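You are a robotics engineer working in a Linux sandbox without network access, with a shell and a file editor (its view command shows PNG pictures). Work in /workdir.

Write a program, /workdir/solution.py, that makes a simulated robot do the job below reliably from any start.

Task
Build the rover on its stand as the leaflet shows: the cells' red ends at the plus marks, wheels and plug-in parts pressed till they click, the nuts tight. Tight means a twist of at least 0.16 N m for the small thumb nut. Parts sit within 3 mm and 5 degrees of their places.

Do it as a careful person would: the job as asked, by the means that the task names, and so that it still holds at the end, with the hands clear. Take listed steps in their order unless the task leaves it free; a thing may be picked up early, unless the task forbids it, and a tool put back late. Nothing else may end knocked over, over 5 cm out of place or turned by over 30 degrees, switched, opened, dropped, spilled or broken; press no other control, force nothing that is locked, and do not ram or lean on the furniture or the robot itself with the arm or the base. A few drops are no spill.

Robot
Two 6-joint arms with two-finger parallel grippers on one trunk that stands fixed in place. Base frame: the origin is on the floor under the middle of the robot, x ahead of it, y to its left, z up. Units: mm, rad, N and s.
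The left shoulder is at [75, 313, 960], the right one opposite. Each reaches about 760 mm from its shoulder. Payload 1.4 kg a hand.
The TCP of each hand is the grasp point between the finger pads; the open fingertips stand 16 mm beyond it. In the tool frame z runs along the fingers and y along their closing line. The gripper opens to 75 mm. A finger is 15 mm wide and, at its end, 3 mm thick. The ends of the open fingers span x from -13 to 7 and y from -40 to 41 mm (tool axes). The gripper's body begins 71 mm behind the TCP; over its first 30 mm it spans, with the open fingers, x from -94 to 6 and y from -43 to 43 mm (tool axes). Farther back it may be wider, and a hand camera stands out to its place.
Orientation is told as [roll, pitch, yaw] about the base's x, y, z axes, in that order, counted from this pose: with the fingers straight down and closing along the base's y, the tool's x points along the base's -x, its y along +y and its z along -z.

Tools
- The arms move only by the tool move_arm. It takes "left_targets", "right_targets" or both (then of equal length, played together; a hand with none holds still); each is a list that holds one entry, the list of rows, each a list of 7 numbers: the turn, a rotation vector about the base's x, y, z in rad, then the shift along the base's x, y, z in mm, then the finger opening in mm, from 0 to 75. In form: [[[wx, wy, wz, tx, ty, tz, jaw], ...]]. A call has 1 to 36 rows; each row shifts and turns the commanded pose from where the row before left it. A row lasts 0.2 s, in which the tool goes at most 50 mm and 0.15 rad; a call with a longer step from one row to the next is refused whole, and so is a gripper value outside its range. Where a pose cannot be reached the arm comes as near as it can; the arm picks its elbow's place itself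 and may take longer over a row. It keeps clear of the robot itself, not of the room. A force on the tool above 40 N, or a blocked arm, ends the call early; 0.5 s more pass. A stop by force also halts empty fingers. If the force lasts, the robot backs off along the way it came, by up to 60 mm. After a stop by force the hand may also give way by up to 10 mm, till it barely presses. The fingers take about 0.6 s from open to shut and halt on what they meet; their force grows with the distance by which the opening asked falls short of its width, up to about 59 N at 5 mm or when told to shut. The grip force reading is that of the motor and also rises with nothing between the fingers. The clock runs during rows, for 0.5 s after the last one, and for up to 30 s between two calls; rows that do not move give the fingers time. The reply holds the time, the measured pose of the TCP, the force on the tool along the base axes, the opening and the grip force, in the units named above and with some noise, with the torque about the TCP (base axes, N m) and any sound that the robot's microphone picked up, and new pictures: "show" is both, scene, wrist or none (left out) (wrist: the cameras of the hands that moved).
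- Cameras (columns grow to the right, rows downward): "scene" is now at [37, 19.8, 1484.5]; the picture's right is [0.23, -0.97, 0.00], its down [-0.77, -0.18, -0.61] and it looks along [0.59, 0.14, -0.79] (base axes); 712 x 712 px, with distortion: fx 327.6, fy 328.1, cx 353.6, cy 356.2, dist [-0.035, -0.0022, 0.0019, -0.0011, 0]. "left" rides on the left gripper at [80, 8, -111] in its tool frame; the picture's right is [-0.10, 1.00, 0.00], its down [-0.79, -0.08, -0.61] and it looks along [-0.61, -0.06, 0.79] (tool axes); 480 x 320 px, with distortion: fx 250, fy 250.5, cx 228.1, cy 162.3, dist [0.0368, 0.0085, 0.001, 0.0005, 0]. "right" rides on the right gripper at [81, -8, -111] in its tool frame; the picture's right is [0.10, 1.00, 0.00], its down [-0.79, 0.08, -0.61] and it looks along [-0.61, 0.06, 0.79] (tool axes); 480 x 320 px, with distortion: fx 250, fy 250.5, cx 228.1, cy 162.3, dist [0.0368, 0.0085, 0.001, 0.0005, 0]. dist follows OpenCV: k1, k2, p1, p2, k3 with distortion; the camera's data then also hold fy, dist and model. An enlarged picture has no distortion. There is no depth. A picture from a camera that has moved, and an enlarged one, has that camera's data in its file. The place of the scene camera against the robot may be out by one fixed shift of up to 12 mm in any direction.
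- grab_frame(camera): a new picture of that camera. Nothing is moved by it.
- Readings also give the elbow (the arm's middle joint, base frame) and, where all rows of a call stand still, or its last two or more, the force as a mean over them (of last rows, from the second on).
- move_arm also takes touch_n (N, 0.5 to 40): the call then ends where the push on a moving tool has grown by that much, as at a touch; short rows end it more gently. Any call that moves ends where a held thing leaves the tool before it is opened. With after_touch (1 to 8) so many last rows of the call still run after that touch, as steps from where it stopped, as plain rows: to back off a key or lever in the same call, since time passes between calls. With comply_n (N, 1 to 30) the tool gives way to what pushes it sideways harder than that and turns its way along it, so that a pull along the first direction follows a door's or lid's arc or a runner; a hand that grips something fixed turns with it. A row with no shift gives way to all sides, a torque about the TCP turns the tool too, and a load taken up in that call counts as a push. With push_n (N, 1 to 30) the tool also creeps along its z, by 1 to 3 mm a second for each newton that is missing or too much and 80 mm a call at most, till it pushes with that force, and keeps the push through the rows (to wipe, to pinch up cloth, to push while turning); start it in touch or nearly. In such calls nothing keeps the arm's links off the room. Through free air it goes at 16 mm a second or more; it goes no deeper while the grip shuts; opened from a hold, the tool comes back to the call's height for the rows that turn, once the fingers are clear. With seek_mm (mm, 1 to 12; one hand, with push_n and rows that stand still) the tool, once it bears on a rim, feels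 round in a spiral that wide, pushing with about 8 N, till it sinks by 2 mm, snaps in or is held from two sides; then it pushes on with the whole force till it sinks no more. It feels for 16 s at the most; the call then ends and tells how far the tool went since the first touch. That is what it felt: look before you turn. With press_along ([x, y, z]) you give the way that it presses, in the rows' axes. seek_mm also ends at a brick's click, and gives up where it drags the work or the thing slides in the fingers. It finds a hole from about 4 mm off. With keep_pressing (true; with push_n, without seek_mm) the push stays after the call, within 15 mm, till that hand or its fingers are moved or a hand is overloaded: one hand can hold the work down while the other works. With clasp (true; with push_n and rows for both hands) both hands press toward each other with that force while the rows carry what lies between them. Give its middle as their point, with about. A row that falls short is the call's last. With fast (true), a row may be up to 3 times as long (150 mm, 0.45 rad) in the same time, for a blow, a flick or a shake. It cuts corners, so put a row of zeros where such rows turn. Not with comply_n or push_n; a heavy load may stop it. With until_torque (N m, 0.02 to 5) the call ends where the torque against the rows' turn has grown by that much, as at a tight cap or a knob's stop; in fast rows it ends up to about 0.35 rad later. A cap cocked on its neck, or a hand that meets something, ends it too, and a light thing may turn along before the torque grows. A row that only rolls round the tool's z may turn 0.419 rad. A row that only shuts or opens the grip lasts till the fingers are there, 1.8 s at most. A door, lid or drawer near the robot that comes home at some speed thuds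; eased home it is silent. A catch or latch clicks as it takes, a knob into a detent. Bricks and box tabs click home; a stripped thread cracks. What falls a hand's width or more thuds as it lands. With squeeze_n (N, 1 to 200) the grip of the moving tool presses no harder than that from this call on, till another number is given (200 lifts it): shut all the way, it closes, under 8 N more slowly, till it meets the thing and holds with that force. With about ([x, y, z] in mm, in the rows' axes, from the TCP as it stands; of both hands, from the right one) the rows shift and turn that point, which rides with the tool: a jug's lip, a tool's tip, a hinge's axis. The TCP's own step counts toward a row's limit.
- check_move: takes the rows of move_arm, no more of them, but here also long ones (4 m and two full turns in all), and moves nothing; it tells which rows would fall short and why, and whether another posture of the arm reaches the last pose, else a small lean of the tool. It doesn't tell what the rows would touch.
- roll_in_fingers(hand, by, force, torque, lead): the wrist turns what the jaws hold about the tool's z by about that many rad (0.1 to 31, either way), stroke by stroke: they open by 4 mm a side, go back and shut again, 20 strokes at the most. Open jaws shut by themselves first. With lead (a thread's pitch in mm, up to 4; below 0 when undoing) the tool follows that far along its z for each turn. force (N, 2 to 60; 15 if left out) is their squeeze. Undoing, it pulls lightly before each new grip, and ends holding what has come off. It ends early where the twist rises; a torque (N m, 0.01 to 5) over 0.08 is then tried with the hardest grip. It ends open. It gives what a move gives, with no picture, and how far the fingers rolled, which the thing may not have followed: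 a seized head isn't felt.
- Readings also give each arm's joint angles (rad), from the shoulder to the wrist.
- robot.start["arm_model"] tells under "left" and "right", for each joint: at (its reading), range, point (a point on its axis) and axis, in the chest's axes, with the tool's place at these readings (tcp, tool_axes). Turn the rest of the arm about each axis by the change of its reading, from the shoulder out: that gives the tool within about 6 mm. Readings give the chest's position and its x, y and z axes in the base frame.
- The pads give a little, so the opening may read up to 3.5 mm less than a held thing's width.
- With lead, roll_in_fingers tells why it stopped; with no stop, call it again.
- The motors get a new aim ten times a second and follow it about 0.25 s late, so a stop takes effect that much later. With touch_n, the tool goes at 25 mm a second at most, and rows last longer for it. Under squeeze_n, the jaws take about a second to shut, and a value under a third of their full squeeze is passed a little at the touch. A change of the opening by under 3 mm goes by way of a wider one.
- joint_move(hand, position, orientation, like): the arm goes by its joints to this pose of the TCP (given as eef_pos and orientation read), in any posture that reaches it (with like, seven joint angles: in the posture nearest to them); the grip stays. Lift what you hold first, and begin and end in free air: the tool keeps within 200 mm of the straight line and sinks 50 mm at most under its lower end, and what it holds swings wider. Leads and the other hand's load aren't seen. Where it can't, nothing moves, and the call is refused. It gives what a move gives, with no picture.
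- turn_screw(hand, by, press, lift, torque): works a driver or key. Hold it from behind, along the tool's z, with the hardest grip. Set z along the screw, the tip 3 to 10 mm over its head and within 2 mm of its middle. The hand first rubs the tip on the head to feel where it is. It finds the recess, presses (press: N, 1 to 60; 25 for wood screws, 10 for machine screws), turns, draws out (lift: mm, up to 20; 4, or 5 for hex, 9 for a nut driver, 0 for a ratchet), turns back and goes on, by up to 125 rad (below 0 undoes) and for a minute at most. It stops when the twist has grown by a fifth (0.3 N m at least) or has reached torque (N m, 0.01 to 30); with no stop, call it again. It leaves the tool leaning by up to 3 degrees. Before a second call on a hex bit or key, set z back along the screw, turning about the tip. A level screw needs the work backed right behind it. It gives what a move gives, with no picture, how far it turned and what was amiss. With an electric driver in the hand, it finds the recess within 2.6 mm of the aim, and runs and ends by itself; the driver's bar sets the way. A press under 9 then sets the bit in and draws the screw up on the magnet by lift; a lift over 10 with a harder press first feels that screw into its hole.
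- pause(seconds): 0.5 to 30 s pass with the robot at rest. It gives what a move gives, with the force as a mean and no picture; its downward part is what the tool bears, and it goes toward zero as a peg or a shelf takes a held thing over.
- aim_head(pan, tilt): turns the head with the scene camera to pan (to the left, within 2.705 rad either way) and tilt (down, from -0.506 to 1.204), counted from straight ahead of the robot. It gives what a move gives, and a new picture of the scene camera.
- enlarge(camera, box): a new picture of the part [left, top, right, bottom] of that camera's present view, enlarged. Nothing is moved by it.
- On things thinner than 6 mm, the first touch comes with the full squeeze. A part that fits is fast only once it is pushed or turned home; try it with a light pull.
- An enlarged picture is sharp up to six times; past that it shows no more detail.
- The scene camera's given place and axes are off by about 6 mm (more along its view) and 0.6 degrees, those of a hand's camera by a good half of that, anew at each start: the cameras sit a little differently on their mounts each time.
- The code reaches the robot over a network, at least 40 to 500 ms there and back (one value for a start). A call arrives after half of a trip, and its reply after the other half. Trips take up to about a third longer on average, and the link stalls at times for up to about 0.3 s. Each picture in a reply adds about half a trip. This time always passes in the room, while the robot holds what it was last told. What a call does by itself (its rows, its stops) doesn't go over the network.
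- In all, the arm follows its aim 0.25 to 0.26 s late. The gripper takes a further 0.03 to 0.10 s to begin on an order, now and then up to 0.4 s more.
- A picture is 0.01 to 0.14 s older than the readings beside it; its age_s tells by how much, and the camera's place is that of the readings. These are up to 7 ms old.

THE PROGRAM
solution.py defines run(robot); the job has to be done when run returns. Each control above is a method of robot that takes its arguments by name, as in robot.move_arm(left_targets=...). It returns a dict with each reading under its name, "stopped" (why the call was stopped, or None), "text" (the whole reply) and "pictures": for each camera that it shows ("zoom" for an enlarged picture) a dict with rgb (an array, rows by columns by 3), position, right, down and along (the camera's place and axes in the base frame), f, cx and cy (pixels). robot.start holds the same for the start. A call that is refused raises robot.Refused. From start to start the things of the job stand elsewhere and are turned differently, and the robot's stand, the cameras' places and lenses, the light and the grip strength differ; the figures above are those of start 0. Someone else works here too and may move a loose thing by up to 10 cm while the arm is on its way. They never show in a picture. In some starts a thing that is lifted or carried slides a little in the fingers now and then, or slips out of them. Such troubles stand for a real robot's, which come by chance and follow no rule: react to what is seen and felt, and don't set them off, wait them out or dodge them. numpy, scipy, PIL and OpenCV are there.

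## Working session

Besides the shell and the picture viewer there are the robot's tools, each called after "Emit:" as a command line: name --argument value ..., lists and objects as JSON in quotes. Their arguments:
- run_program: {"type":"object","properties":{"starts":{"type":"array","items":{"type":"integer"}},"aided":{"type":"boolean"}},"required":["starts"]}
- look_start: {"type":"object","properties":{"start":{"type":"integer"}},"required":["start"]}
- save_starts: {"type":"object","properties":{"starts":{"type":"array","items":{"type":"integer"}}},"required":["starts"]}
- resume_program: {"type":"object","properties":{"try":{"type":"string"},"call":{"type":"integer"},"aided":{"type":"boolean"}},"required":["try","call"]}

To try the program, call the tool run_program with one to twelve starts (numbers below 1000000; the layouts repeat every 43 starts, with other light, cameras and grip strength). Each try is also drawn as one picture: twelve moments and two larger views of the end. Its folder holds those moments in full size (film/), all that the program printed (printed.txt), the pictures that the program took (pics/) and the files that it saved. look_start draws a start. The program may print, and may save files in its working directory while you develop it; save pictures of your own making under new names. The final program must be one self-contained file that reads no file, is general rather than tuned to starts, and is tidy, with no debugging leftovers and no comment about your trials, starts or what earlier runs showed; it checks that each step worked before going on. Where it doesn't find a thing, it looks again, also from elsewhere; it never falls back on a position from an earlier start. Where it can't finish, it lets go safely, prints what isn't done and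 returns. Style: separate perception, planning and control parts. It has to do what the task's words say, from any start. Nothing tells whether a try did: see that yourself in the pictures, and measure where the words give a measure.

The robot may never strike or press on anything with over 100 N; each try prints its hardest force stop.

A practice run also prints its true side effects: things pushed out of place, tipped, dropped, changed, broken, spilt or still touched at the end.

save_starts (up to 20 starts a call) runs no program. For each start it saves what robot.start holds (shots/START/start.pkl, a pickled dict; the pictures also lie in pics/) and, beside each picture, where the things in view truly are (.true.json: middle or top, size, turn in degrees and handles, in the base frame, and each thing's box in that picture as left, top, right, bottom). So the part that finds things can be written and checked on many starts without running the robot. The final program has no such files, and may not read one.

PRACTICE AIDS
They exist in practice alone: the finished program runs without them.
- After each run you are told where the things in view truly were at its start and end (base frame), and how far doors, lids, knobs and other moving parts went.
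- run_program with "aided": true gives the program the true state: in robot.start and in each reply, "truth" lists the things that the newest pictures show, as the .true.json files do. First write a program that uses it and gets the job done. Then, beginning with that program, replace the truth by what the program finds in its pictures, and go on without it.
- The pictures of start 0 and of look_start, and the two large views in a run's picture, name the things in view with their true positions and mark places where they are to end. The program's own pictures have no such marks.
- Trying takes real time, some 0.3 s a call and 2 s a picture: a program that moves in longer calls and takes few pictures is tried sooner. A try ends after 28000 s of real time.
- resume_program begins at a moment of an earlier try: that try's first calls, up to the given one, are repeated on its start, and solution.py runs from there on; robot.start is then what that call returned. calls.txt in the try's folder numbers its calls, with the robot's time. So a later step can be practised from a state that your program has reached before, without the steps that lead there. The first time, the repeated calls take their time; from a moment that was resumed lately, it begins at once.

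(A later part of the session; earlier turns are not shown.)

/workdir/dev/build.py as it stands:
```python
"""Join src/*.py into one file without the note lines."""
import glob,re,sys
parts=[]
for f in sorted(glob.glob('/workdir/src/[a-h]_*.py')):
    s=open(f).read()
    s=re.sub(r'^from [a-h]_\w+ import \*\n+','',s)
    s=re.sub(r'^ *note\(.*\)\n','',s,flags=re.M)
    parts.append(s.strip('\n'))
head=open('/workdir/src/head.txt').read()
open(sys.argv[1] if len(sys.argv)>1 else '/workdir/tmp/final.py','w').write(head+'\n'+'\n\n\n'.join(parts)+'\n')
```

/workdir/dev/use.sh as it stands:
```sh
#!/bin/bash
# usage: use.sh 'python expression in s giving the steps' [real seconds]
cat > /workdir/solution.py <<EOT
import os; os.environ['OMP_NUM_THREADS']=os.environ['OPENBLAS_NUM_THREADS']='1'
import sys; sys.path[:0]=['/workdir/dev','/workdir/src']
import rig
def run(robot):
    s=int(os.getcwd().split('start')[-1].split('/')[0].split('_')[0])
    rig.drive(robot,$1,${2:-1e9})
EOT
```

```bash
cd /workdir; python3 dev/build.py && python3 dev/lint.py | tail -5; dev/use.sh '{7:[8,9,10,11,12,15],12:[8,9,10,11,13,16],9:[8,9,10,11,14,17],13:[8,9,10,11,12,16],18:[8,9,10,11,13,17],15:[8,9,10,11,14,15],6:[0,1,2,3,4,5,6,7],1:[2,3,0,1,5,7,4,6],17:[0,1,2,3,4,5,6,7],16:[0,1,2,3,4,5,6,7],4:[2,3,8,9,10,11,17,16,15],14:[0,1,2,3,4,5,6,7]}[s]' 2400; cat solution.py
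```

```text
unused local twist in feel
unused local way in press
unknown attrs set()
never used set()
long lines 20
import os; os.environ['OMP_NUM_THREADS']=os.environ['OPENBLAS_NUM_THREADS']='1'
import sys; sys.path[:0]=['/workdir/dev','/workdir/src']
import rig
def run(robot):
    s=int(os.getcwd().split('start')[-1].split('/')[0].split('_')[0])
    rig.drive(robot,{7:[8,9,10,11,12,15],12:[8,9,10,11,13,16],9:[8,9,10,11,14,17],13:[8,9,10,11,12,16],18:[8,9,10,11,13,17],15:[8,9,10,11,14,15],6:[0,1,2,3,4,5,6,7],1:[2,3,0,1,5,7,4,6],17:[0,1,2,3,4,5,6,7],16:[0,1,2,3,4,5,6,7],4:[2,3,8,9,10,11,17,16,15],14:[0,1,2,3,4,5,6,7]}[s],2400)
```

Emit:
run_program --starts '[7,12,9,13,18,15,6,1,17,16,4,14]'

```text
start 7: the program ran to its end; ended at 1281 s after 560 calls; force stops 0; side effects: none; picture: runs/018_start7/film.png
truly, at the start (base frame, mm): gear motor middle [515.0, 165.0, 762.0], turned -90.0 degrees; gear motor middle [380.0, -194.0, 762.0], turned -88.0 degrees; spacer middle [613.0, 241.0, 764.0], turned -91.0 degrees; spacer middle [619.0, 280.0, 764.0], turned -24.0 degrees; spacer middle [600.0, 150.0, 764.0], turned -90.0 degrees; rover deck middle [562.0, -298.0, 769.0], turned -90.0 degrees; rover cell middle [381.0, 270.0, 759.0], turned -90.0 degrees; rover cell middle [436.0, 270.0, 759.0], turned -90.0 degrees; ball caster middle [637.0, 203.0, 763.0], turned -176.0 degrees; line sensor middle [445.0, 145.0, 760.0], turned -90.0 degrees; drive wheel middle [519.0, 280.0, 778.0], turned -180.0 degrees; drive wheel middle [396.0, -320.0, 778.0], turned -180.0 degrees; small thumb nut middle [450.0, -165.0, 756.0], turned -90.0 degrees; small thumb nut middle [450.0, -225.0, 756.0], turned -90.0 degrees; small thumb nut middle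 [450.0, -285.0, 756.0], turned -90.0 degrees; control module middle [507.0, -175.0, 760.0], turned -90.0 degrees
truly, at the end (base frame, mm): gear motor middle [515.0, 165.0, 762.0], turned -90.0 degrees; gear motor middle [380.0, -198.0, 762.0], turned -85.0 degrees; spacer middle [441.0, -145.0, 780.0], turned -177.0 degrees; rover deck middle [418.0, -91.0, 809.0], turned 73.0 degrees; rover cell middle [381.0, 270.0, 759.0], turned -90.0 degrees; rover cell middle [436.0, 270.0, 759.0], turned -90.0 degrees; ball caster middle [637.0, 203.0, 763.0], turned -176.0 degrees; line sensor middle [445.0, 145.0, 760.0], turned -90.0 degrees; drive wheel middle [519.0, 280.0, 778.0], turned -180.0 degrees; drive wheel middle [398.0, -324.0, 778.0], turned -180.0 degrees; small thumb nut middle [371.0, -75.0, 806.0], turned -44.0 degrees; small thumb nut middle [451.0, -229.0, 756.0], turned -90.0 degrees; small thumb nut middle [451.0, -288.0, 756.0], turned -90.0 degrees; control module middle [508.0, -179.0, 760.0], turned -90.0 degrees; distance sensor middle [352.0, -391.0, 757.0], turned 64.0 degrees; beacon middle [388.0, -42.0, 828.0], turned -21.0 degrees

start 12: the program ran to its end; ended at 629 s after 373 calls; force stops 0; side effects: none; picture: runs/018_start12/film.png
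truly, at the start (base frame, mm): gear motor middle [510.0, 211.0, 762.0], turned -91.0 degrees; gear motor middle [383.0, -136.0, 762.0], turned -86.0 degrees; spacer middle [646.0, 330.0, 754.0], turned 110.0 degrees; spacer middle [660.0, 296.0, 754.0], turned -51.0 degrees; spacer middle [698.0, 301.0, 754.0], turned 74.0 degrees; rover deck middle [569.0, -232.0, 769.0], turned -88.0 degrees; rover cell middle [375.0, 315.0, 759.0], turned -89.0 degrees; rover cell middle [430.0, 316.0, 759.0], turned -89.0 degrees; ball caster middle [375.0, 249.0, 763.0], turned 94.0 degrees; line sensor middle [440.0, 191.0, 760.0], turned -89.0 degrees; drive wheel middle [513.0, 327.0, 778.0], turned -179.0 degrees; drive wheel middle [404.0, -260.0, 778.0], turned -178.0 degrees; small thumb nut middle [452.0, -103.0, 756.0], turned -88.0 degrees; small thumb nut middle [454.0, -163.0, 756.0], turned -88.0 degrees; small thumb nut middle [457.0, -223.0, 756.0], turned -88.0 degrees; control module middle [509.0, -111.0, 760.0], turned -88.0 degrees
truly, at the end (base frame, mm): gear motor middle [510.0, 211.0, 763.0], turned 165.0 degrees; gear motor middle [383.0, -136.0, 762.0], turned -85.0 degrees; spacer middle [501.0, -25.0, 789.0], turned -149.0 degrees; spacer middle [501.0, 75.0, 789.0], turned -66.0 degrees; rover deck middle [537.0, 25.0, 810.0], turned -90.0 degrees; rover cell middle [375.0, 315.0, 759.0], turned -89.0 degrees; rover cell middle [430.0, 316.0, 759.0], turned -89.0 degrees; ball caster middle [375.0, 249.0, 763.0], turned 94.0 degrees; line sensor middle [440.0, 191.0, 760.0], turned -89.0 degrees; drive wheel middle [512.0, 327.0, 778.0], turned -179.0 degrees; drive wheel middle [404.0, -260.0, 778.0], turned -178.0 degrees; small thumb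 nut middle [501.0, 75.0, 814.0], turned 121.0 degrees; small thumb nut middle [454.0, -163.0, 756.0], turned -88.0 degrees; small thumb nut middle [457.0, -223.0, 756.0], turned -88.0 degrees; control module middle [509.0, -111.0, 760.0], turned -88.0 degrees; distance sensor middle [488.0, 25.0, 829.0], turned -89.0 degrees

start 9: the program ran to its end; ended at 622 s after 288 calls; force stops 0; side effects: none; picture: runs/018_start9/film.png
truly, at the start (base frame, mm): gear motor middle [515.0, 164.0, 762.0], turned -90.0 degrees; gear motor middle [349.0, -191.0, 762.0], turned -89.0 degrees; spacer middle [676.0, 279.0, 754.0], turned 19.0 degrees; spacer middle [527.0, 242.0, 764.0], turned 61.0 degrees; spacer middle [639.0, 275.0, 764.0], turned -122.0 degrees; rover deck middle [530.0, -296.0, 769.0], turned -90.0 degrees; rover cell middle [381.0, 270.0, 759.0], turned -90.0 degrees; rover cell middle [436.0, 270.0, 759.0], turned -90.0 degrees; ball caster middle [596.0, 108.0, 763.0], turned -84.0 degrees; line sensor middle [445.0, 145.0, 760.0], turned -90.0 degrees; drive wheel middle [519.0, 280.0, 778.0], turned -180.0 degrees; drive wheel middle [364.0, -317.0, 778.0], turned 180.0 degrees; small thumb nut middle [419.0, -162.0, 756.0], turned -90.0 degrees; small thumb nut middle [419.0, -222.0, 756.0], turned -90.0 degrees; small thumb nut middle [419.0, -282.0, 756.0], turned -90.0 degrees; control module middle [476.0, -173.0, 760.0], turned -90.0 degrees
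truly, at the end (base frame, mm): gear motor middle [515.0, 164.0, 762.0], turned -90.0 degrees; gear motor middle [349.0, -191.0, 762.0], turned -88.0 degrees; spacer middle [587.0, -26.0, 789.0], turned -42.0 degrees; spacer middle [501.0, 25.0, 789.0], turned -145.0 degrees; spacer middle [501.0, -76.0, 789.0], turned -37.0 degrees; rover deck middle [537.0, -25.0, 810.0], turned -90.0 degrees; rover cell middle [381.0, 270.0, 759.0], turned -90.0 degrees; rover cell middle [436.0, 270.0, 759.0], turned -90.0 degrees; ball caster middle [596.0, 108.0, 763.0], turned -84.0 degrees; line sensor middle [445.0, 145.0, 760.0], turned -90.0 degrees; drive wheel middle [519.0, 280.0, 778.0], turned -180.0 degrees; drive wheel middle [364.0, -317.0, 778.0], turned 180.0 degrees; small thumb nut middle [501.0, -75.0, 814.0], turned -11.0 degrees; small thumb nut middle [419.0, -222.0, 756.0], turned -90.0 degrees; small thumb nut middle [419.0, -282.0, 756.0], turned -90.0 degrees; control module middle [537.0, -25.0, 821.0], turned -90.0 degrees

start 13: the program ran to its end; ended at 975 s after 516 calls; force stops 0; side effects: none; picture: runs/018_start13/film.png
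truly, at the start (base frame, mm): gear motor middle [525.0, 101.0, 762.0], turned -91.0 degrees; gear motor middle [384.0, -243.0, 762.0], turned -85.0 degrees; spacer middle [612.0, 206.0, 764.0], turned -91.0 degrees; spacer middle [511.0, 184.0, 764.0], turned 31.0 degrees; spacer middle [693.0, 195.0, 754.0], turned -172.0 degrees; rover deck middle [572.0, -335.0, 769.0], turned -87.0 degrees; rover cell middle [393.0, 208.0, 759.0], turned -91.0 degrees; rover cell middle [448.0, 208.0, 759.0], turned -91.0 degrees; ball caster middle [312.0, 195.0, 753.0], turned 41.0 degrees; line sensor middle [455.0, 83.0, 760.0], turned -91.0 degrees; drive wheel middle [531.0, 217.0, 778.0], turned 179.0 degrees; drive wheel middle [408.0, -367.0, 778.0], turned -177.0 degrees; small thumb nut middle [452.0, -209.0, 756.0], turned -87.0 degrees; small thumb nut middle [456.0, -269.0, 756.0], turned -87.0 degrees; small thumb nut middle [460.0, -329.0, 756.0], turned -87.0 degrees; control module middle [510.0, -216.0, 760.0], turned -87.0 degrees
truly, at the end (base frame, mm): gear motor middle [525.0, 101.0, 762.0], turned -92.0 degrees; gear motor middle [384.0, -243.0, 763.0], turned 45.0 degrees; spacer middle [602.0, -292.0, 772.0], turned -8.0 degrees; spacer middle [586.0, -195.0, 806.0], turned -144.0 degrees; spacer middle [675.0, -235.0, 790.0], turned -165.0 degrees; rover deck middle [627.0, -246.0, 810.0], turned -86.0 degrees; rover cell middle [393.0, 208.0, 759.0], turned -91.0 degrees; rover cell middle [448.0, 208.0, 759.0], turned -91.0 degrees; ball caster middle [312.0, 195.0, 753.0], turned 41.0 degrees; line sensor middle [455.0, 83.0, 760.0], turned -91.0 degrees; drive wheel middle [531.0, 217.0, 778.0], turned 179.0 degrees; drive wheel middle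 [408.0, -367.0, 778.0], turned -177.0 degrees; small thumb nut middle [676.0, -244.0, 814.0], turned -9.0 degrees; small thumb nut middle [456.0, -269.0, 756.0], turned -87.0 degrees; small thumb nut middle [460.0, -329.0, 756.0], turned -87.0 degrees; control module middle [510.0, -216.0, 760.0], turned -87.0 degrees

start 18: the program ran to its end; ended at 770 s after 390 calls; force stops 0; side effects: none; picture: runs/018_start18/film.png
truly, at the start (base frame, mm): gear motor middle [515.0, 165.0, 762.0], turned -91.0 degrees; gear motor middle [412.0, -190.0, 762.0], turned -89.0 degrees; spacer middle [652.0, 242.0, 754.0], turned -45.0 degrees; spacer middle [588.0, 262.0, 764.0], turned -30.0 degrees; spacer middle [317.0, 296.0, 754.0], turned -180.0 degrees; rover deck middle [594.0, -294.0, 769.0], turned -90.0 degrees; rover cell middle [381.0, 270.0, 759.0], turned -90.0 degrees; rover cell middle [436.0, 270.0, 759.0], turned -90.0 degrees; ball caster middle [405.0, 93.0, 763.0], turned -5.0 degrees; line sensor middle [445.0, 145.0, 760.0], turned -90.0 degrees; drive wheel middle [519.0, 280.0, 778.0], turned -180.0 degrees; drive wheel middle [428.0, -316.0, 778.0], turned -180.0 degrees; small thumb nut middle [482.0, -161.0, 756.0], turned -90.0 degrees; small thumb nut middle [482.0, -221.0, 756.0], turned -90.0 degrees; small thumb nut middle [482.0, -281.0, 756.0], turned -90.0 degrees; control module middle [539.0, -171.0, 760.0], turned -90.0 degrees
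truly, at the end (base frame, mm): gear motor middle [515.0, 165.0, 762.0], turned -91.0 degrees; gear motor middle [412.0, -190.0, 762.0], turned -88.0 degrees; spacer middle [587.0, -25.0, 789.0], turned 172.0 degrees; spacer middle [500.0, -75.0, 789.0], turned 64.0 degrees; rover deck middle [536.0, -25.0, 810.0], turned -90.0 degrees; rover cell middle [381.0, 270.0, 759.0], turned -90.0 degrees; rover cell middle [436.0, 270.0, 759.0], turned -90.0 degrees; ball caster middle [405.0, 93.0, 763.0], turned -5.0 degrees; line sensor middle [445.0, 145.0, 760.0], turned -90.0 degrees; drive wheel middle [519.0, 280.0, 778.0], turned -180.0 degrees; drive wheel middle [428.0, -316.0, 778.0], turned -180.0 degrees; small thumb nut middle [501.0, 25.0, 814.0], turned -93.0 degrees; small thumb nut middle [482.0, -221.0, 756.0], turned -90.0 degrees; small thumb nut middle [482.0, -281.0, 756.0], turned -90.0 degrees; control module middle [536.0, -25.0, 821.0], turned -90.0 degrees; distance sensor middle [597.0, -171.0, 767.0], turned -90.0 degrees

start 15: the program ran to its end; ended at 1164 s after 648 calls; force stops 0; side effects: none; picture: runs/018_start15/film.png
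truly, at the start (base frame, mm): gear motor middle [453.0, 38.0, 762.0], turned -91.0 degrees; gear motor middle [357.0, -292.0, 762.0], turned -85.0 degrees; spacer middle [510.0, 148.0, 764.0], turned 165.0 degrees; spacer middle [538.0, 83.0, 764.0], turned -90.0 degrees; spacer middle [653.0, 150.0, 754.0], turned -57.0 degrees; rover deck middle [545.0, -384.0, 769.0], turned -86.0 degrees; rover cell middle [320.0, 144.0, 759.0], turned -90.0 degrees; rover cell middle [375.0, 144.0, 759.0], turned -90.0 degrees; ball caster middle [627.0, -51.0, 753.0], turned -106.0 degrees; line sensor middle [383.0, 19.0, 760.0], turned -90.0 degrees; drive wheel middle [457.0, 153.0, 778.0], turned 180.0 degrees; drive wheel middle [381.0, -416.0, 778.0], turned -176.0 degrees; small thumb nut middle [425.0, -258.0, 756.0], turned -86.0 degrees; small thumb nut middle [429.0, -318.0, 756.0], turned -86.0 degrees; small thumb nut middle [432.0, -378.0, 756.0], turned -86.0 degrees; control module middle [482.0, -265.0, 760.0], turned -86.0 degrees
truly, at the end (base frame, mm): gear motor middle [453.0, 38.0, 763.0], turned 92.0 degrees; gear motor middle [357.0, -292.0, 763.0], turned 79.0 degrees; spacer middle [452.0, -176.0, 789.0], turned -80.0 degrees; rover deck middle [488.0, -126.0, 810.0], turned -90.0 degrees; rover cell middle [320.0, 144.0, 759.0], turned -90.0 degrees; rover cell middle [375.0, 144.0, 759.0], turned -90.0 degrees; ball caster middle [627.0, -51.0, 753.0], turned -106.0 degrees; line sensor middle [383.0, 19.0, 760.0], turned -90.0 degrees; drive wheel middle [457.0, 153.0, 778.0], turned 180.0 degrees; drive wheel middle [381.0, -416.0, 778.0], turned -176.0 degrees; small thumb nut middle [451.0, -175.0, 814.0], turned -115.0 degrees; small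 thumb nut middle [433.0, -314.0, 756.0], turned -87.0 degrees; small thumb nut middle [431.0, -375.0, 756.0], turned -85.0 degrees; control module middle [482.0, -265.0, 760.0], turned -86.0 degrees; distance sensor middle [540.0, -261.0, 767.0], turned -86.0 degrees; beacon middle [592.0, -258.0, 764.0], turned -86.0 degrees

start 6: the program ran to its end; ended at 578 s after 343 calls; force stops 0; side effects: none; picture: runs/018_start6/film.png
truly, at the start (base frame, mm): gear motor middle [515.0, 215.0, 762.0], turned -91.0 degrees; gear motor middle [373.0, -127.0, 762.0], turned -90.0 degrees; spacer middle [616.0, 298.0, 764.0], turned -109.0 degrees; spacer middle [660.0, 313.0, 746.0], turned -137.0 degrees; spacer middle [600.0, 200.0, 764.0], turned -90.0 degrees; rover deck middle [552.0, -235.0, 769.0], turned -91.0 degrees; rover cell middle [381.0, 320.0, 759.0], turned -90.0 degrees; rover cell middle [436.0, 320.0, 759.0], turned -90.0 degrees; ball caster middle [492.0, 121.0, 752.0], turned -18.0 degrees; line sensor middle [445.0, 195.0, 760.0], turned -90.0 degrees; drive wheel middle [519.0, 330.0, 778.0], turned -180.0 degrees; drive wheel middle [386.0, -253.0, 778.0], turned 179.0 degrees; small thumb nut middle [444.0, -99.0, 756.0], turned -91.0 degrees; small thumb nut middle [442.0, -159.0, 756.0], turned -91.0 degrees; small thumb nut middle [441.0, -219.0, 756.0], turned -91.0 degrees; control module middle [500.0, -111.0, 760.0], turned -91.0 degrees
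truly, at the end (base frame, mm): gear motor middle [556.0, 70.0, 787.0], turned 83.0 degrees; gear motor middle [556.0, -19.0, 788.0], turned 90.0 degrees; spacer middle [616.0, 298.0, 764.0], turned -109.0 degrees; spacer middle [660.0, 313.0, 746.0], turned -137.0 degrees; spacer middle [600.0, 200.0, 764.0], turned -90.0 degrees; rover deck middle [552.0, -235.0, 769.0], turned -91.0 degrees; rover cell middle [485.0, 26.0, 784.0], turned -90.0 degrees; rover cell middle [520.0, 26.0, 785.0], turned -90.0 degrees; ball caster middle [452.0, 26.0, 773.0], turned 37.0 degrees; line sensor middle [427.0, 26.0, 776.0], turned -90.0 degrees; drive wheel middle [556.0, 102.0, 787.0], turned 180.0 degrees; drive wheel middle [556.0, -51.0, 787.0], turned 1.0 degrees; small thumb nut middle [444.0, -99.0, 756.0], turned -91.0 degrees; small thumb nut middle [442.0, -159.0, 756.0], turned -91.0 degrees; small thumb nut middle [441.0, -219.0, 756.0], turned -91.0 degrees; control module middle [500.0, -111.0, 760.0], turned -91.0 degrees

start 1: the program ran to its end; ended at 131 s after 62 calls; force stops 0; side effects: none; picture: runs/018_start1/film.png
truly, at the start (base frame, mm): gear motor middle [378.0, 194.0, 762.0], turned -92.0 degrees; gear motor middle [222.0, -132.0, 762.0], turned -89.0 degrees; spacer middle [504.0, 308.0, 764.0], turned 8.0 degrees; spacer middle [335.0, 310.0, 764.0], turned -83.0 degrees; spacer middle [383.0, 269.0, 764.0], turned 7.0 degrees; rover deck middle [404.0, -236.0, 769.0], turned -90.0 degrees; rover cell middle [247.0, 302.0, 759.0], turned -91.0 degrees; rover cell middle [302.0, 301.0, 759.0], turned -91.0 degrees; ball caster middle [209.0, 134.0, 763.0], turned -45.0 degrees; drive wheel middle [384.0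, 309.0, 778.0], turned 179.0 degrees; drive wheel middle [238.0, -258.0, 778.0], turned 180.0 degrees; small thumb nut middle [292.0, -103.0, 756.0], turned -90.0 degrees; small thumb nut middle [292.0, -163.0, 756.0], turned -90.0 degrees; small thumb nut middle [292.0, -223.0, 756.0], turned -90.0 degrees; control module middle [349.0, -113.0, 760.0], turned -90.0 degrees; distance sensor middle [407.0, -113.0, 767.0], turned -90.0 degrees
truly, at the end (base frame, mm): gear motor middle [378.0, 194.0, 762.0], turned -92.0 degrees; gear motor middle [222.0, -132.0, 762.0], turned -89.0 degrees; spacer middle [504.0, 308.0, 764.0], turned 8.0 degrees; spacer middle [335.0, 310.0, 764.0], turned -83.0 degrees; spacer middle [383.0, 269.0, 764.0], turned 7.0 degrees; rover deck middle [404.0, -236.0, 769.0], turned -90.0 degrees; rover cell middle [247.0, 302.0, 759.0], turned -91.0 degrees; rover cell middle [302.0, 301.0, 759.0], turned -91.0 degrees; ball caster middle [209.0, 134.0, 763.0], turned -45.0 degrees; line sensor middle [174.0, 371.0, 750.0], turned -88.0 degrees; drive wheel middle [384.0, 309.0, 778.0], turned 179.0 degrees; drive wheel middle [238.0, -258.0, 778.0], turned 180.0 degrees; small thumb nut middle [292.0, -103.0, 756.0], turned -90.0 degrees; small thumb nut middle [292.0, -163.0, 756.0], turned -90.0 degrees; small thumb nut middle [292.0, -223.0, 756.0], turned -90.0 degrees; control module middle [349.0, -113.0, 760.0], turned -90.0 degrees
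failed line sensor

start 17: the program ran to its end; ended at 443 s after 326 calls; force stops 0; side effects: none; picture: runs/018_start17/film.png
truly, at the start (base frame, mm): gear motor middle [415.0, 65.0, 762.0], turned -91.0 degrees; gear motor middle [274.0, -280.0, 762.0], turned -91.0 degrees; spacer middle [598.0, 146.0, 754.0], turned 127.0 degrees; spacer middle [568.0, 179.0, 754.0], turned 50.0 degrees; spacer middle [507.0, 177.0, 764.0], turned -55.0 degrees; rover deck middle [450.0, -392.0, 769.0], turned -93.0 degrees; rover cell middle [281.0, 170.0, 759.0], turned -90.0 degrees; rover cell middle [336.0, 170.0, 759.0], turned -90.0 degrees; ball caster middle [306.0, 74.0, 763.0], turned 110.0 degrees; line sensor middle [230.0, 157.0, 755.0], turned 11.0 degrees; drive wheel middle [419.0, 180.0, 778.0], turned -180.0 degrees; drive wheel middle [284.0, -406.0, 778.0], turned 177.0 degrees; small thumb nut middle [345.0, -254.0, 756.0], turned -93.0 degrees; small thumb nut middle [342.0, -314.0, 756.0], turned -93.0 degrees; small thumb nut middle [339.0, -374.0, 756.0], turned -93.0 degrees; control module middle [401.0, -267.0, 760.0], turned -93.0 degrees
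truly, at the end (base frame, mm): gear motor middle [456.0, -80.0, 788.0], turned 90.0 degrees; gear motor middle [456.0, -169.0, 788.0], turned 89.0 degrees; spacer middle [598.0, 146.0, 754.0], turned 127.0 degrees; spacer middle [568.0, 179.0, 754.0], turned 50.0 degrees; spacer middle [507.0, 177.0, 764.0], turned -55.0 degrees; rover deck middle [450.0, -392.0, 769.0], turned -93.0 degrees; rover cell middle [420.0, -124.0, 784.0], turned -90.0 degrees; rover cell middle [385.0, -124.0, 784.0], turned -90.0 degrees; ball caster middle [352.0, -124.0, 773.0], turned 99.0 degrees; line sensor middle [327.0, -124.0, 776.0], turned -90.0 degrees; drive wheel middle [456.0, -48.0, 787.0], turned 12.0 degrees; drive wheel middle [455.0, -202.0, 787.0], turned 175.0 degrees; small thumb nut middle [345.0, -254.0, 756.0], turned -93.0 degrees; small thumb nut middle [342.0, -314.0, 756.0], turned -93.0 degrees; small thumb nut middle [339.0, -374.0, 756.0], turned -93.0 degrees; control module middle [401.0, -267.0, 760.0], turned -93.0 degrees

start 16: the program ran to its end; ended at 440 s after 294 calls; force stops 0; side effects: none; picture: runs/018_start16/film.png
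truly, at the start (base frame, mm): gear motor middle [415.0, 214.0, 762.0], turned -91.0 degrees; gear motor middle [267.0, -123.0, 762.0], turned -93.0 degrees; spacer middle [466.0, 312.0, 764.0], turned -1.0 degrees; spacer middle [567.0, 332.0, 754.0], turned -80.0 degrees; spacer middle [500.0, 200.0, 764.0], turned -90.0 degrees; rover deck middle [441.0, -239.0, 769.0], turned -94.0 degrees; rover cell middle [281.0, 320.0, 759.0], turned -90.0 degrees; rover cell middle [336.0, 320.0, 759.0], turned -90.0 degrees; ball caster middle [219.0, 178.0, 753.0], turned 158.0 degrees; line sensor middle [345.0, 195.0, 760.0], turned -90.0 degrees; drive wheel middle [419.0, 330.0, 778.0], turned -180.0 degrees; drive wheel middle [274.0, -249.0, 778.0], turned 176.0 degrees; small thumb nut middle [338.0, -98.0, 756.0], turned -94.0 degrees; small thumb nut middle [334.0, -158.0, 756.0], turned -94.0 degrees; small thumb nut middle [330.0, -218.0, 756.0], turned -94.0 degrees; control module middle [395.0, -112.0, 760.0], turned -94.0 degrees
truly, at the end (base frame, mm): gear motor middle [457.0, 70.0, 788.0], turned 90.0 degrees; gear motor middle [456.0, -20.0, 788.0], turned 90.0 degrees; spacer middle [466.0, 312.0, 764.0], turned -1.0 degrees; spacer middle [567.0, 332.0, 754.0], turned -80.0 degrees; spacer middle [500.0, 200.0, 764.0], turned -90.0 degrees; rover deck middle [441.0, -239.0, 769.0], turned -94.0 degrees; rover cell middle [385.0, 25.0, 784.0], turned -90.0 degrees; rover cell middle [420.0, 25.0, 784.0], turned -90.0 degrees; ball caster middle [352.0, 25.0, 773.0], turned -165.0 degrees; line sensor middle [327.0, 25.0, 776.0], turned -90.0 degrees; drive wheel middle [457.0, 103.0, 787.0], turned 120.0 degrees; drive wheel middle [456.0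, -52.0, 787.0], turned 177.0 degrees; small thumb nut middle [338.0, -98.0, 756.0], turned -94.0 degrees; small thumb nut middle [334.0, -158.0, 756.0], turned -94.0 degrees; small thumb nut middle [330.0, -218.0, 756.0], turned -94.0 degrees; control module middle [395.0, -112.0, 760.0], turned -94.0 degrees

start 4: the program ran to its end; ended at 828 s after 396 calls; force stops 0; side effects: none; picture: runs/018_start4/film.png
truly, at the start (base frame, mm): gear motor middle [465.0, 115.0, 762.0], turned -91.0 degrees; gear motor middle [303.0, -235.0, 762.0], turned -90.0 degrees; spacer middle [529.0, 193.0, 764.0], turned -163.0 degrees; spacer middle [611.0, 219.0, 754.0], turned 125.0 degrees; spacer middle [565.0, 216.0, 764.0], turned -173.0 degrees; rover deck middle [481.0, -345.0, 769.0], turned -92.0 degrees; rover cell middle [331.0, 220.0, 759.0], turned -90.0 degrees; rover cell middle [386.0, 220.0, 759.0], turned -90.0 degrees; ball caster middle [610.0, -42.0, 753.0], turned 102.0 degrees; line sensor middle [279.0, 222.0, 755.0], turned 174.0 degrees; drive wheel middle [469.0, 230.0, 778.0], turned -180.0 degrees; drive wheel middle [315.0, -361.0, 778.0], turned 178.0 degrees; small thumb nut middle [374.0, -208.0, 756.0], turned -92.0 degrees; small thumb nut middle [372.0, -268.0, 756.0], turned -92.0 degrees; small thumb nut middle [370.0, -328.0, 756.0], turned -92.0 degrees; control module middle [267.0, -430.0, 751.0], turned -155.0 degrees
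truly, at the end (base frame, mm): gear motor middle [465.0, 115.0, 762.0], turned -91.0 degrees; gear motor middle [303.0, -235.0, 762.0], turned -90.0 degrees; spacer middle [529.0, 193.0, 764.0], turned -163.0 degrees; spacer middle [611.0, 219.0, 754.0], turned 125.0 degrees; spacer middle [565.0, 216.0, 764.0], turned -173.0 degrees; rover deck middle [481.0, -345.0, 769.0], turned -92.0 degrees; rover cell middle [331.0, 220.0, 759.0], turned -90.0 degrees; rover cell middle [386.0, 220.0, 759.0], turned -90.0 degrees; ball caster middle [610.0, -42.0, 753.0], turned 102.0 degrees; line sensor middle [314.0, -29.0, 759.0], turned -135.0 degrees; drive wheel middle [469.0, 230.0, 778.0], turned -180.0 degrees; drive wheel middle [315.0, -361.0, 778.0], turned 178.0 degrees; small thumb nut middle [374.0, -208.0, 756.0], turned -92.0 degrees; small thumb nut middle [372.0, -268.0, 756.0], turned -92.0 degrees; small thumb nut middle [370.0, -328.0, 756.0], turned -92.0 degrees; control module middle [267.0, -430.0, 751.0], turned -155.0 degrees
failed line sensor

start 14: the program ran to its end; ended at 385 s after 287 calls; force stops 0; side effects: none; picture: runs/018_start14/film.png
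truly, at the start (base frame, mm): gear motor middle [415.0, 115.0, 762.0], turned -91.0 degrees; gear motor middle [304.0, -231.0, 762.0], turned -90.0 degrees; spacer middle [560.0, 206.0, 754.0], turned 42.0 degrees; spacer middle [484.0, 222.0, 764.0], turned -168.0 degrees; spacer middle [500.0, 100.0, 764.0], turned -90.0 degrees; rover deck middle [484.0, -338.0, 769.0], turned -91.0 degrees; rover cell middle [281.0, 220.0, 759.0], turned -90.0 degrees; rover cell middle [336.0, 220.0, 759.0], turned -90.0 degrees; ball caster middle [305.0, 144.0, 763.0], turned -113.0 degrees; line sensor middle [345.0, 95.0, 760.0], turned -90.0 degrees; drive wheel middle [419.0, 230.0, 778.0], turned -180.0 degrees; drive wheel middle [318.0, -356.0, 778.0], turned 179.0 degrees; small thumb nut middle [375.0, -203.0, 756.0], turned -91.0 degrees; small thumb nut middle [374.0, -263.0, 756.0], turned -91.0 degrees; small thumb nut middle [372.0, -323.0, 756.0], turned -91.0 degrees; control module middle [432.0, -214.0, 760.0], turned -91.0 degrees
truly, at the end (base frame, mm): gear motor middle [456.0, -30.0, 788.0], turned 90.0 degrees; gear motor middle [456.0, -119.0, 788.0], turned 90.0 degrees; spacer middle [560.0, 206.0, 754.0], turned 42.0 degrees; spacer middle [484.0, 222.0, 764.0], turned -168.0 degrees; spacer middle [500.0, 100.0, 764.0], turned -90.0 degrees; rover deck middle [484.0, -338.0, 769.0], turned -91.0 degrees; rover cell middle [385.0, -74.0, 784.0], turned -90.0 degrees; rover cell middle [420.0, -74.0, 784.0], turned -90.0 degrees; ball caster middle [352.0, -74.0, 773.0], turned -143.0 degrees; line sensor middle [327.0, -74.0, 776.0], turned -90.0 degrees; drive wheel middle [456.0, 3.0, 787.0], turned 178.0 degrees; drive wheel middle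 [456.0, -151.0, 787.0], turned 178.0 degrees; small thumb nut middle [375.0, -203.0, 756.0], turned -91.0 degrees; small thumb nut middle [374.0, -263.0, 756.0], turned -91.0 degrees; small thumb nut middle [372.0, -323.0, 756.0], turned -91.0 degrees; control module middle [432.0, -214.0, 760.0], turned -91.0 degrees
```

```bash
cd /workdir; ls; ls runs | tail -20; wc -l src/*.py
```

```text
dev
pics
runs
shots
solution.py
src
start0
tmp
016_start2
016_start4
016_start5
016_start6
016_start7
016_start8
016_start9
017_start7
018_start1
018_start12
018_start13
018_start14
018_start15
018_start16
018_start17
018_start18
018_start4
018_start6
018_start7
018_start9
   155 src/a_geometry.py
   224 src/b_models.py
   335 src/c_vision.py
   415 src/d_bench.py
   289 src/e_arm.py
   191 src/f_eyes.py
   459 src/g_plan.py
   384 src/h_work.py
  2452 total
```

```bash
cd /workdir; cat src/h_work.py
```

```text
from g_plan import *


# ======================================================================
# Control: taking, placing, pressing and screwing
# ======================================================================

class Hands:
    """Carries out the planner's moves, one arm at a time, and checks each by sight, feel or sound."""

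    SQUEEZE, TRIES = 40, 4
    NUT_REST, PITCH = 5.2, 0.8

    def __init__(self, eyes, planner):
        self.eyes, self.planner, self.bench, self.busy = eyes, planner, eyes.bench, None

    def use(self, arm):
        """Give the bench to one arm, or to none."""
        if self.busy not in (None, arm):
            self.travel(self.busy, parking(self.busy))
        self.busy = arm

    def travel(self, arm, joints):
        arm.move(route(arm, joints, Terrain(self.bench, [arm.load])))

    def hover(self, arm, tool, rise):
        self.travel(arm, arm.calibration.joints(above(arm, tool, Terrain(self.bench, [arm.load]), rise)))

    def withdraw(self, arm):
        """Draw the hand up till it stands clear."""
        out = shifted(arm.pose, 20 * (way_out(arm.pose) if arm.load is None else Z))
        arm.follow(arm.line(out, 5) + arm.line(above(arm, out, Terrain(self.bench, [arm.load]), 0), 15, out))

    def calibrate(self, arm):
        """Learn where the camera sits on the hand and how the joints err."""
        self.use(arm)
        doubt = spread(0.35, 3)
        for joints, opening in self.planner.practice_postures(arm):
            arm.jaw = opening
            arm.follow(route(arm, joints, Terrain(self.bench)), rest=1)
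            if opening > 40:
                doubt = self.eyes.find_mount(arm, doubt)
            self.eyes.look(arm)

    def check_reach(self, arm, tool, way):
        """Shun a pose if the robot's own body may be in the way there or on the way in."""
        tool = shifted(tool, -6 * X)
        if not arm.can_reach([shifted(tool, way + 25 * Z), shifted(tool, way), tool]):
            arm.shunned.append((tool, 8.0))
            raise Trouble("the robot's body is in the way")

    def visit(self, carry):
        """Bring the open hand over the part that it is to take, and see how that lies."""
        arm, tool = carry.arm, carry.start @ carry.grasp
        self.use(arm)
        self.check_reach(arm, tool, 25 * way_out(tool))
        self.check_reach(arm, carry.goal @ carry.grasp, (carry.part.kind.depth + 6) * carry.entry)
        carry.part.pose, arm.jaw = carry.start, carry.opening
        self.hover(arm, shifted(tool, 25 * way_out(tool)), 10)
        self.eyes.locate(arm, carry.part)

    def straddle(self, arm, part, grasp, see):
        """Lower the open fingers round a part; see is the way to look at it from close by."""
        tool = part.pose @ grasp
        out = way_out(tool)
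        rise = 4 + np.max((apply(part.pose, part.shape.points) - apply(tool, 16 * Z)) @ out)
        arm.go(shifted(tool, rise * out), 8)
        see(arm, part)
        if not is_near(part.pose @ grasp, tool, 8, 15):
            raise Trouble(f"the {part.kind.name} has been moved")
        tool = part.pose @ grasp
        arm.settle(shifted(tool, rise * out), out, 1.5)
        arm.go(tool, 4, free=False)
        note("down", difference(arm.pose, tool))
        if not is_near(arm.pose, tool, 5.5, 3):
            arm.shunned.append((tool, 1.0))
            raise Trouble(f"the fingers do not get round the {part.kind.name}")
        arm.take_stock()
        arm.settle(tool, 0 * out, 1.4, 2)

    def take(self, carry):
        arm, part = carry.arm, carry.part
        self.straddle(arm, part, carry.grasp, self.eyes.locate)
        before = arm.pose
        arm.grip(0, self.SQUEEZE, rest=2)
        note("shut", arm.width, carry.width, difference(arm.pose, part.pose @ carry.grasp), difference(arm.pose, before))
        if not -3.5 < arm.width - carry.width < 2.5:
            arm.shunned.append((before, 1.0))
            arm.grip(carry.opening, rest=1)
            part.rough = True
            raise Trouble(f"the fingers have not shut on the {part.kind.name} as they should")
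        closing = arm.pose[:3, 1]
        part.pose = shifted(part.pose, closing * (closing @ (arm.pose @ inverse(carry.grasp) - part.pose)[:3, 3]))
        self.eyes.see_grasped(arm, part)
        self.withdraw(arm)

    def deliver(self, carry):
        """Bring the held part into its seat; if it is not bound there or does not go in, rest it on the bench."""
        arm = carry.arm
        if carry.seat:
            if any(self.try_seat(carry, attempt) for attempt in range(self.TRIES)):
                return self.release(carry)
            arm.shunned.append((carry.goal @ carry.grasp, 1.5))
        if (carry.seat or not self.planner.adjust(carry)) and not self.planner.set_down(carry):
            raise Trouble(f"no place is found for the {carry.part.kind.name}")
        self.hover(arm, carry.tool(10), 5)
        self.eyes.see_load(arm)
        arm.go(carry.tool(5), 6)
        arm.settle(carry.tool(5), Z, 2)
        arm.go(carry.tool(-3), 2, rest=1, free=False)
        self.release(carry)

    def try_seat(self, carry, attempt):
        """Tell whether the held part has gone into its seat; if not, it is drawn back."""
        arm, kind, hold = carry.arm, carry.part.kind, carry.arm.hold
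        if not self.planner.adjust(carry):
            return False
        angle = self.planner.first_turn(carry) if kind is NUT else 0
        self.hover(arm, carry.tool(kind.depth + 6), 5)
        self.eyes.see_load(arm)
        if not is_near(arm.hold, hold, 3, 4):
            return False
        arm.go(carry.tool(kind.depth + 4), 6)
        self.eyes.see_load(arm)
        arm.settle(carry.tool(kind.depth + 3), carry.entry, 0.7)
        note("ready", difference(arm.pose, carry.tool(kind.depth + 3)))
        if self.start_nut(carry, angle) if kind is NUT else self.enter(carry, 3.2 + 0.4 * attempt) and (
                self.press_home(carry) if kind.push else self.slide_home(carry)):
            return True
        print(f"The {kind.name} has not gone in.")
        arm.go(carry.tool(kind.depth + 6), 4)
        self.withdraw(arm)
        return False

    def lean(self, carry, way):
        """Bring the part to some way short of its goal and let it bear lightly on whatever stops it."""
        arm, force = carry.arm, carry.gentle_force()
        arm.move(arm.line(carry.tool(way), 2) + [carry.bearing(way, force * k / 3) for k in (1, 2, 3)], rest=1, free=False)
        note("probe", force, difference(arm.pose, carry.tool(0)), carry.part.kind.depth)

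    def feel(self, carry, way, radius):
        """Rub the part round in a spiral while it bears lightly on whatever stops it."""
        force, twist = carry.gentle_force(), 0.015 * (carry.part.kind is DECK)
        spiral = [carry.bearing(way, force, radius * (k + 4) / 28 * np.array([np.cos(k * np.pi / 4), np.sin(k * np.pi / 4)]),
                                twist * np.sin(k / 2)) for k in range(25)]
        carry.arm.move(spiral + [carry.bearing(way, force)] * 2, rest=1, free=False)
        note("felt", difference(carry.arm.pose, carry.tool(0)))

    def enter(self, carry, radius):
        """Find the mouth of the seat; tell whether the part is in it, unless the seat is too shallow to tell."""
        depth = carry.part.kind.depth
        self.lean(carry, depth - 2)
        if carry.way_left() > depth - 4.5:
            self.feel(carry, depth - 2, radius)
        return carry.way_left() < depth - 4.5 or depth < 8 and carry.part.kind.push > 0

    def slide_home(self, carry):
        arm = carry.arm
        arm.go(carry.tool(-3), 3, rest=1, free=False)
        for again in (True, False):
            self.eyes.see_load(arm)
            note("seen", difference(carry.part.pose, carry.goal))
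            if is_near(carry.part.pose, carry.goal, 4 if carry.part.kind is SPACER else 2.5, 3.5):
                return True
            if again:
                self.feel(carry, -2, 2)
                arm.go(carry.tool(-2), 3, free=False)
        return False

    def press(self, carry, force):
        """Push the part straight toward its seat with some force; tell whether it has clicked."""
        arm, way = carry.arm, max(carry.way_left(), 0)
        rising = [carry.bearing(way * (1 - share), force * share) for share in np.linspace(0.2, 1, 9)]
        arm.sounds = []
        arm.follow(rising + rising[-1:] * 3 + [carry.bearing(0, force * share) for share in (0.6, 0.3, 0.1, 0)], free=False)
        note("pushed", force, difference(arm.pose, carry.tool(0)))
        return [s for s in arm.sounds if s in ("snap", "pop")][-1:] == ["snap"]

    def press_home(self, carry):
        force = carry.part.kind.push
        for more in (0, 5, 10):
            if more:
                self.feel(carry, carry.way_left() - 2, 3.2)
            if self.press(carry, force + more):
                return True
        return False

    def start_nut(self, carry, angle):
        """Set the nut on its post and give it a first turn."""
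        arm, way = carry.arm, self.NUT_REST - 1
        self.lean(carry, way)
        self.feel(carry, way, 2)
        turns = np.linspace(0, -angle, int(angle / 0.14) + 2)[1:]
        arm.move([carry.bearing(way, carry.gentle_force(), spin=a) for a in turns] + [carry.bearing(way, 0, spin=-angle)], free=False)
        carry.goal = nudged(carry.goal, np.r_[-angle * Z, 0 * Z])
        self.eyes.see_load(arm)
        note("seen", difference(carry.part.pose, carry.goal))
        return is_near(spun_like(NUT, carry.part.pose, carry.goal), shifted(carry.goal, (self.NUT_REST - 0.6) * Z), 2.2, 6)

    def release(self, carry):
        arm, part = carry.arm, carry.part
        screwed = part.kind is NUT and carry.seat is not None
        part.pose, part.seat, part.level, arm.load = shifted(carry.goal, screwed * self.NUT_REST * Z), carry.seat, True, None
        arm.sounds = []
        arm.grip(carry.release, rest=1)
        self.withdraw(arm)
        seen = self.eyes.see_left(arm, part)
        if "pop" in arm.sounds or not (seen or screwed or part.seat and part.kind.push):
            part.seat, part.rough = None, True
            raise Trouble(f"the {part.kind.name} has not stayed where it was put")

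    def put_back(self, carry):
        """Rest whatever the fingers hold, by feel alone, where it was taken."""
        arm, tool = carry.arm, carry.start @ carry.grasp
        try:
            self.withdraw(arm)
            self.hover(arm, tool, 30)
        except (Trouble, Slip):
            tool = shifted(arm.pose, (self.bench.level - arm.pose[2, 3]) * Z)
        arm.load = None
        arm.follow(arm.line(shifted(tool, -5 * Z), 4), free=False, touch_n=5)
        arm.grip(arm.width + 10, rest=1)

    def recover(self, carry):
        """Leave the busy hand empty and clear of the bench."""
        arm = self.busy
        if arm is None:
            return
        if arm.load is not None:
            part, arm.load = arm.load, None
            arm.grip(0, self.SQUEEZE, rest=3)
            if arm.width > 3:
                arm.load, arm.held_width = part, arm.width
                self.put_back(carry)
            self.bench.lose(part)
        elif arm.jaw == 0 and arm.width > 1:
            arm.grip(arm.width + 9, rest=1)
        if Terrain(self.bench).headroom(apply(arm.pose, carried_points(arm))) < 15:
            self.withdraw(arm)

    def tighten(self, nut):
        """Turn a nut down, stroke by stroke, till it twice stands up to a firm twist."""
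        stroke = self.planner.stroke(nut)
        arm, turned, stops = stroke.arm, 0.0, 0
        note("stroke", arm.name, stroke.cost, np.degrees(stroke.angle), np.degrees(np.arccos(-stroke.tool(0, 0)[2, 2])))
        self.use(arm)
        nut.pose, arm.jaw = shifted(stroke.start, stroke.height(nut) * Z), stroke.OPENING
        self.hover(arm, stroke.tool(0, 25), 0)
        self.eyes.see_nut(arm, nut)
        self.straddle(arm, nut, stroke.grasp, self.eyes.see_nut)
        for count in itertools.count(1):
            firm = stops > 0 or turned > 18 * np.pi
            push = 0 if stroke.height(nut) < 3.5 else 1.5 if turned < 4 * np.pi else 4
            angle, stopped = self.turn_nut(stroke, nut, firm, push)
            turned, stops = turned + angle, stops + 1 if stopped else 0
            if stops == 3 or turned > 24 * np.pi:
                break
            if count % 4 == 0:
                self.eyes.see_nut(arm, nut)
            arm.settle(stroke.tool(0, stroke.height(nut)), 0 * Z, 2.5, 2)
        self.withdraw(arm)
        self.eyes.see_nut(arm, nut)
        if stops < 3 or stroke.height(nut) > 1.8:
            arm.shunned.append((stroke.tool(0, 0), 1.5))
            raise Trouble("the nut has not come down tight")

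    def turn_nut(self, stroke, nut, firm, push):
        """One stroke there and back; returns the angle turned and whether the twist has stopped it."""
        arm, height = stroke.arm, stroke.height(nut)
        angle, pace, squeeze, torque = (min(stroke.angle, 1.2), 0.04, 45, 0.3) if firm else (stroke.angle, 0.14, 20, 0.2)
        lower = max(height - self.PITCH * angle / (2 * np.pi), 0)
        path = stroke.path((0, angle), (height, lower), pace, push) + [arm.calibration.joints(stroke.tool(angle, lower))]
        arm.jaw = 0
        stopped = not arm.follow(path, pause=1, free=False, squeeze_n=squeeze, until_torque=torque)
        reached = -difference(arm.pose, stroke.tool(0, height))[2]
        note("turned", firm, arm.width, np.degrees(reached), difference(arm.pose, stroke.tool(reached, lower)))
        if arm.width < 15:
            self.bench.lose(nut)
            raise Trouble("the nut is off its post")
        if stopped and "torque" not in arm.halt:
            arm.shunned.append((stroke.tool(reached, 0), 1.5))
            raise Trouble(f"the hand was stopped at the nut: {arm.halt}")
        nut.pose, arm.jaw = shifted(stroke.start, (height if stopped else lower) * Z), stroke.OPENING
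        arm.move(stroke.path((reached, 0), (stroke.height(nut),) * 2, 0.14), pause=1, squeeze_n=200)
        return reached, stopped


# ======================================================================
# The job
# ======================================================================

class Builder:
    """Goes through the leaflet's steps, and tries again when one has not worked."""

    ATTEMPTS = 14

    def __init__(self, robot):
        self.arms = [Arm(robot, "left"), Arm(robot, "right")]
        for arm in self.arms:
            arm.follow(arm.sweep(parking(arm)))
        self.eyes = Eyes(robot)
        self.bench = self.eyes.bench
        self.planner = Planner(self.bench, self.arms)
        self.hands = Hands(self.eyes, self.planner)
        self.mishaps = (Trouble, Slip, robot.Refused, np.linalg.LinAlgError)
        self.carry = None

    def prepare(self):
        for arm in reversed(self.arms):
            self.hands.calibrate(arm)
        self.scan(self.bench.chassis.pose[:3, 3] + 100 * X)

    def scan(self, near, kind=None):
        """Look over the bench with the hands' cameras till it lacks no part, or none of one kind."""
        for arm, tool in self.planner.lookouts(near):
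            if not any(kind in (None, k) for k in self.bench.lacking()):
                return
            self.hands.use(arm)
            arm.jaw = WIDEST_JAW
            with contextlib.suppress(Trouble):
                self.hands.travel(arm, arm.calibration.joints(tool))
                self.eyes.scan(arm)

    def find(self, kind):
        """Look for the parts of some kind that have got lost; one at least has to be known."""
        if kind not in self.bench.lacking():
            return
        near = self.carry.part.middle if self.carry else self.bench.chassis.pose[:3, 3]
        self.hands.use(None)
        self.eyes.review()
        self.scan(near, kind)
        if not self.bench.loose(kind):
            self.bench.refuted = []
            raise Trouble(f"the {kind.name} is nowhere to be seen")

    def bring(self, seat):
        """Carry a part to a seat, or one stage nearer to it."""
        self.find(seat.kind)
        carry = self.carry = self.planner.next_carry(seat)
        note("carry", seat.name, carry)
        self.hands.visit(carry)
        if self.planner.in_place(carry.part, seat):
            carry.part.seat = seat
        elif self.planner.confirm(carry):
            self.hands.take(carry)
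            self.hands.deliver(carry)

    def mount(self, seat):
        """Tell whether a step has been done."""
        for _ in range(self.ATTEMPTS):
            try:
                if self.bench.mounted(seat) is None:
                    self.bring(seat)
                if self.bench.mounted(seat) is not None:
                    if seat.kind is NUT:
                        self.hands.tighten(self.bench.mounted(seat))
                    return True
            except self.mishaps as mishap:
                print(f"{seat.name}: {mishap}")
                if self.carry:
                    self.carry.shun(0.5)
                with contextlib.suppress(*self.mishaps):
                    self.hands.recover(self.carry)
        return False

    def stand_clear(self):
        for _ in range(3):
            with contextlib.suppress(*self.mishaps):
                self.hands.recover(self.carry)
                return self.hands.use(None)
            self.hands.withdraw(self.hands.busy)


def run(robot):
    left = list(STEPS)
    try:
        builder = Builder(robot)
        builder.prepare()
        while left and builder.mount(left[0]):
            left.pop(0)
        builder.stand_clear()
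    except Trouble as trouble:
        print(f"Stopped: {trouble}.")
    print("Not done: " + ", ".join(seat.name for seat in left) + "." if left else "The rover is built.")
```

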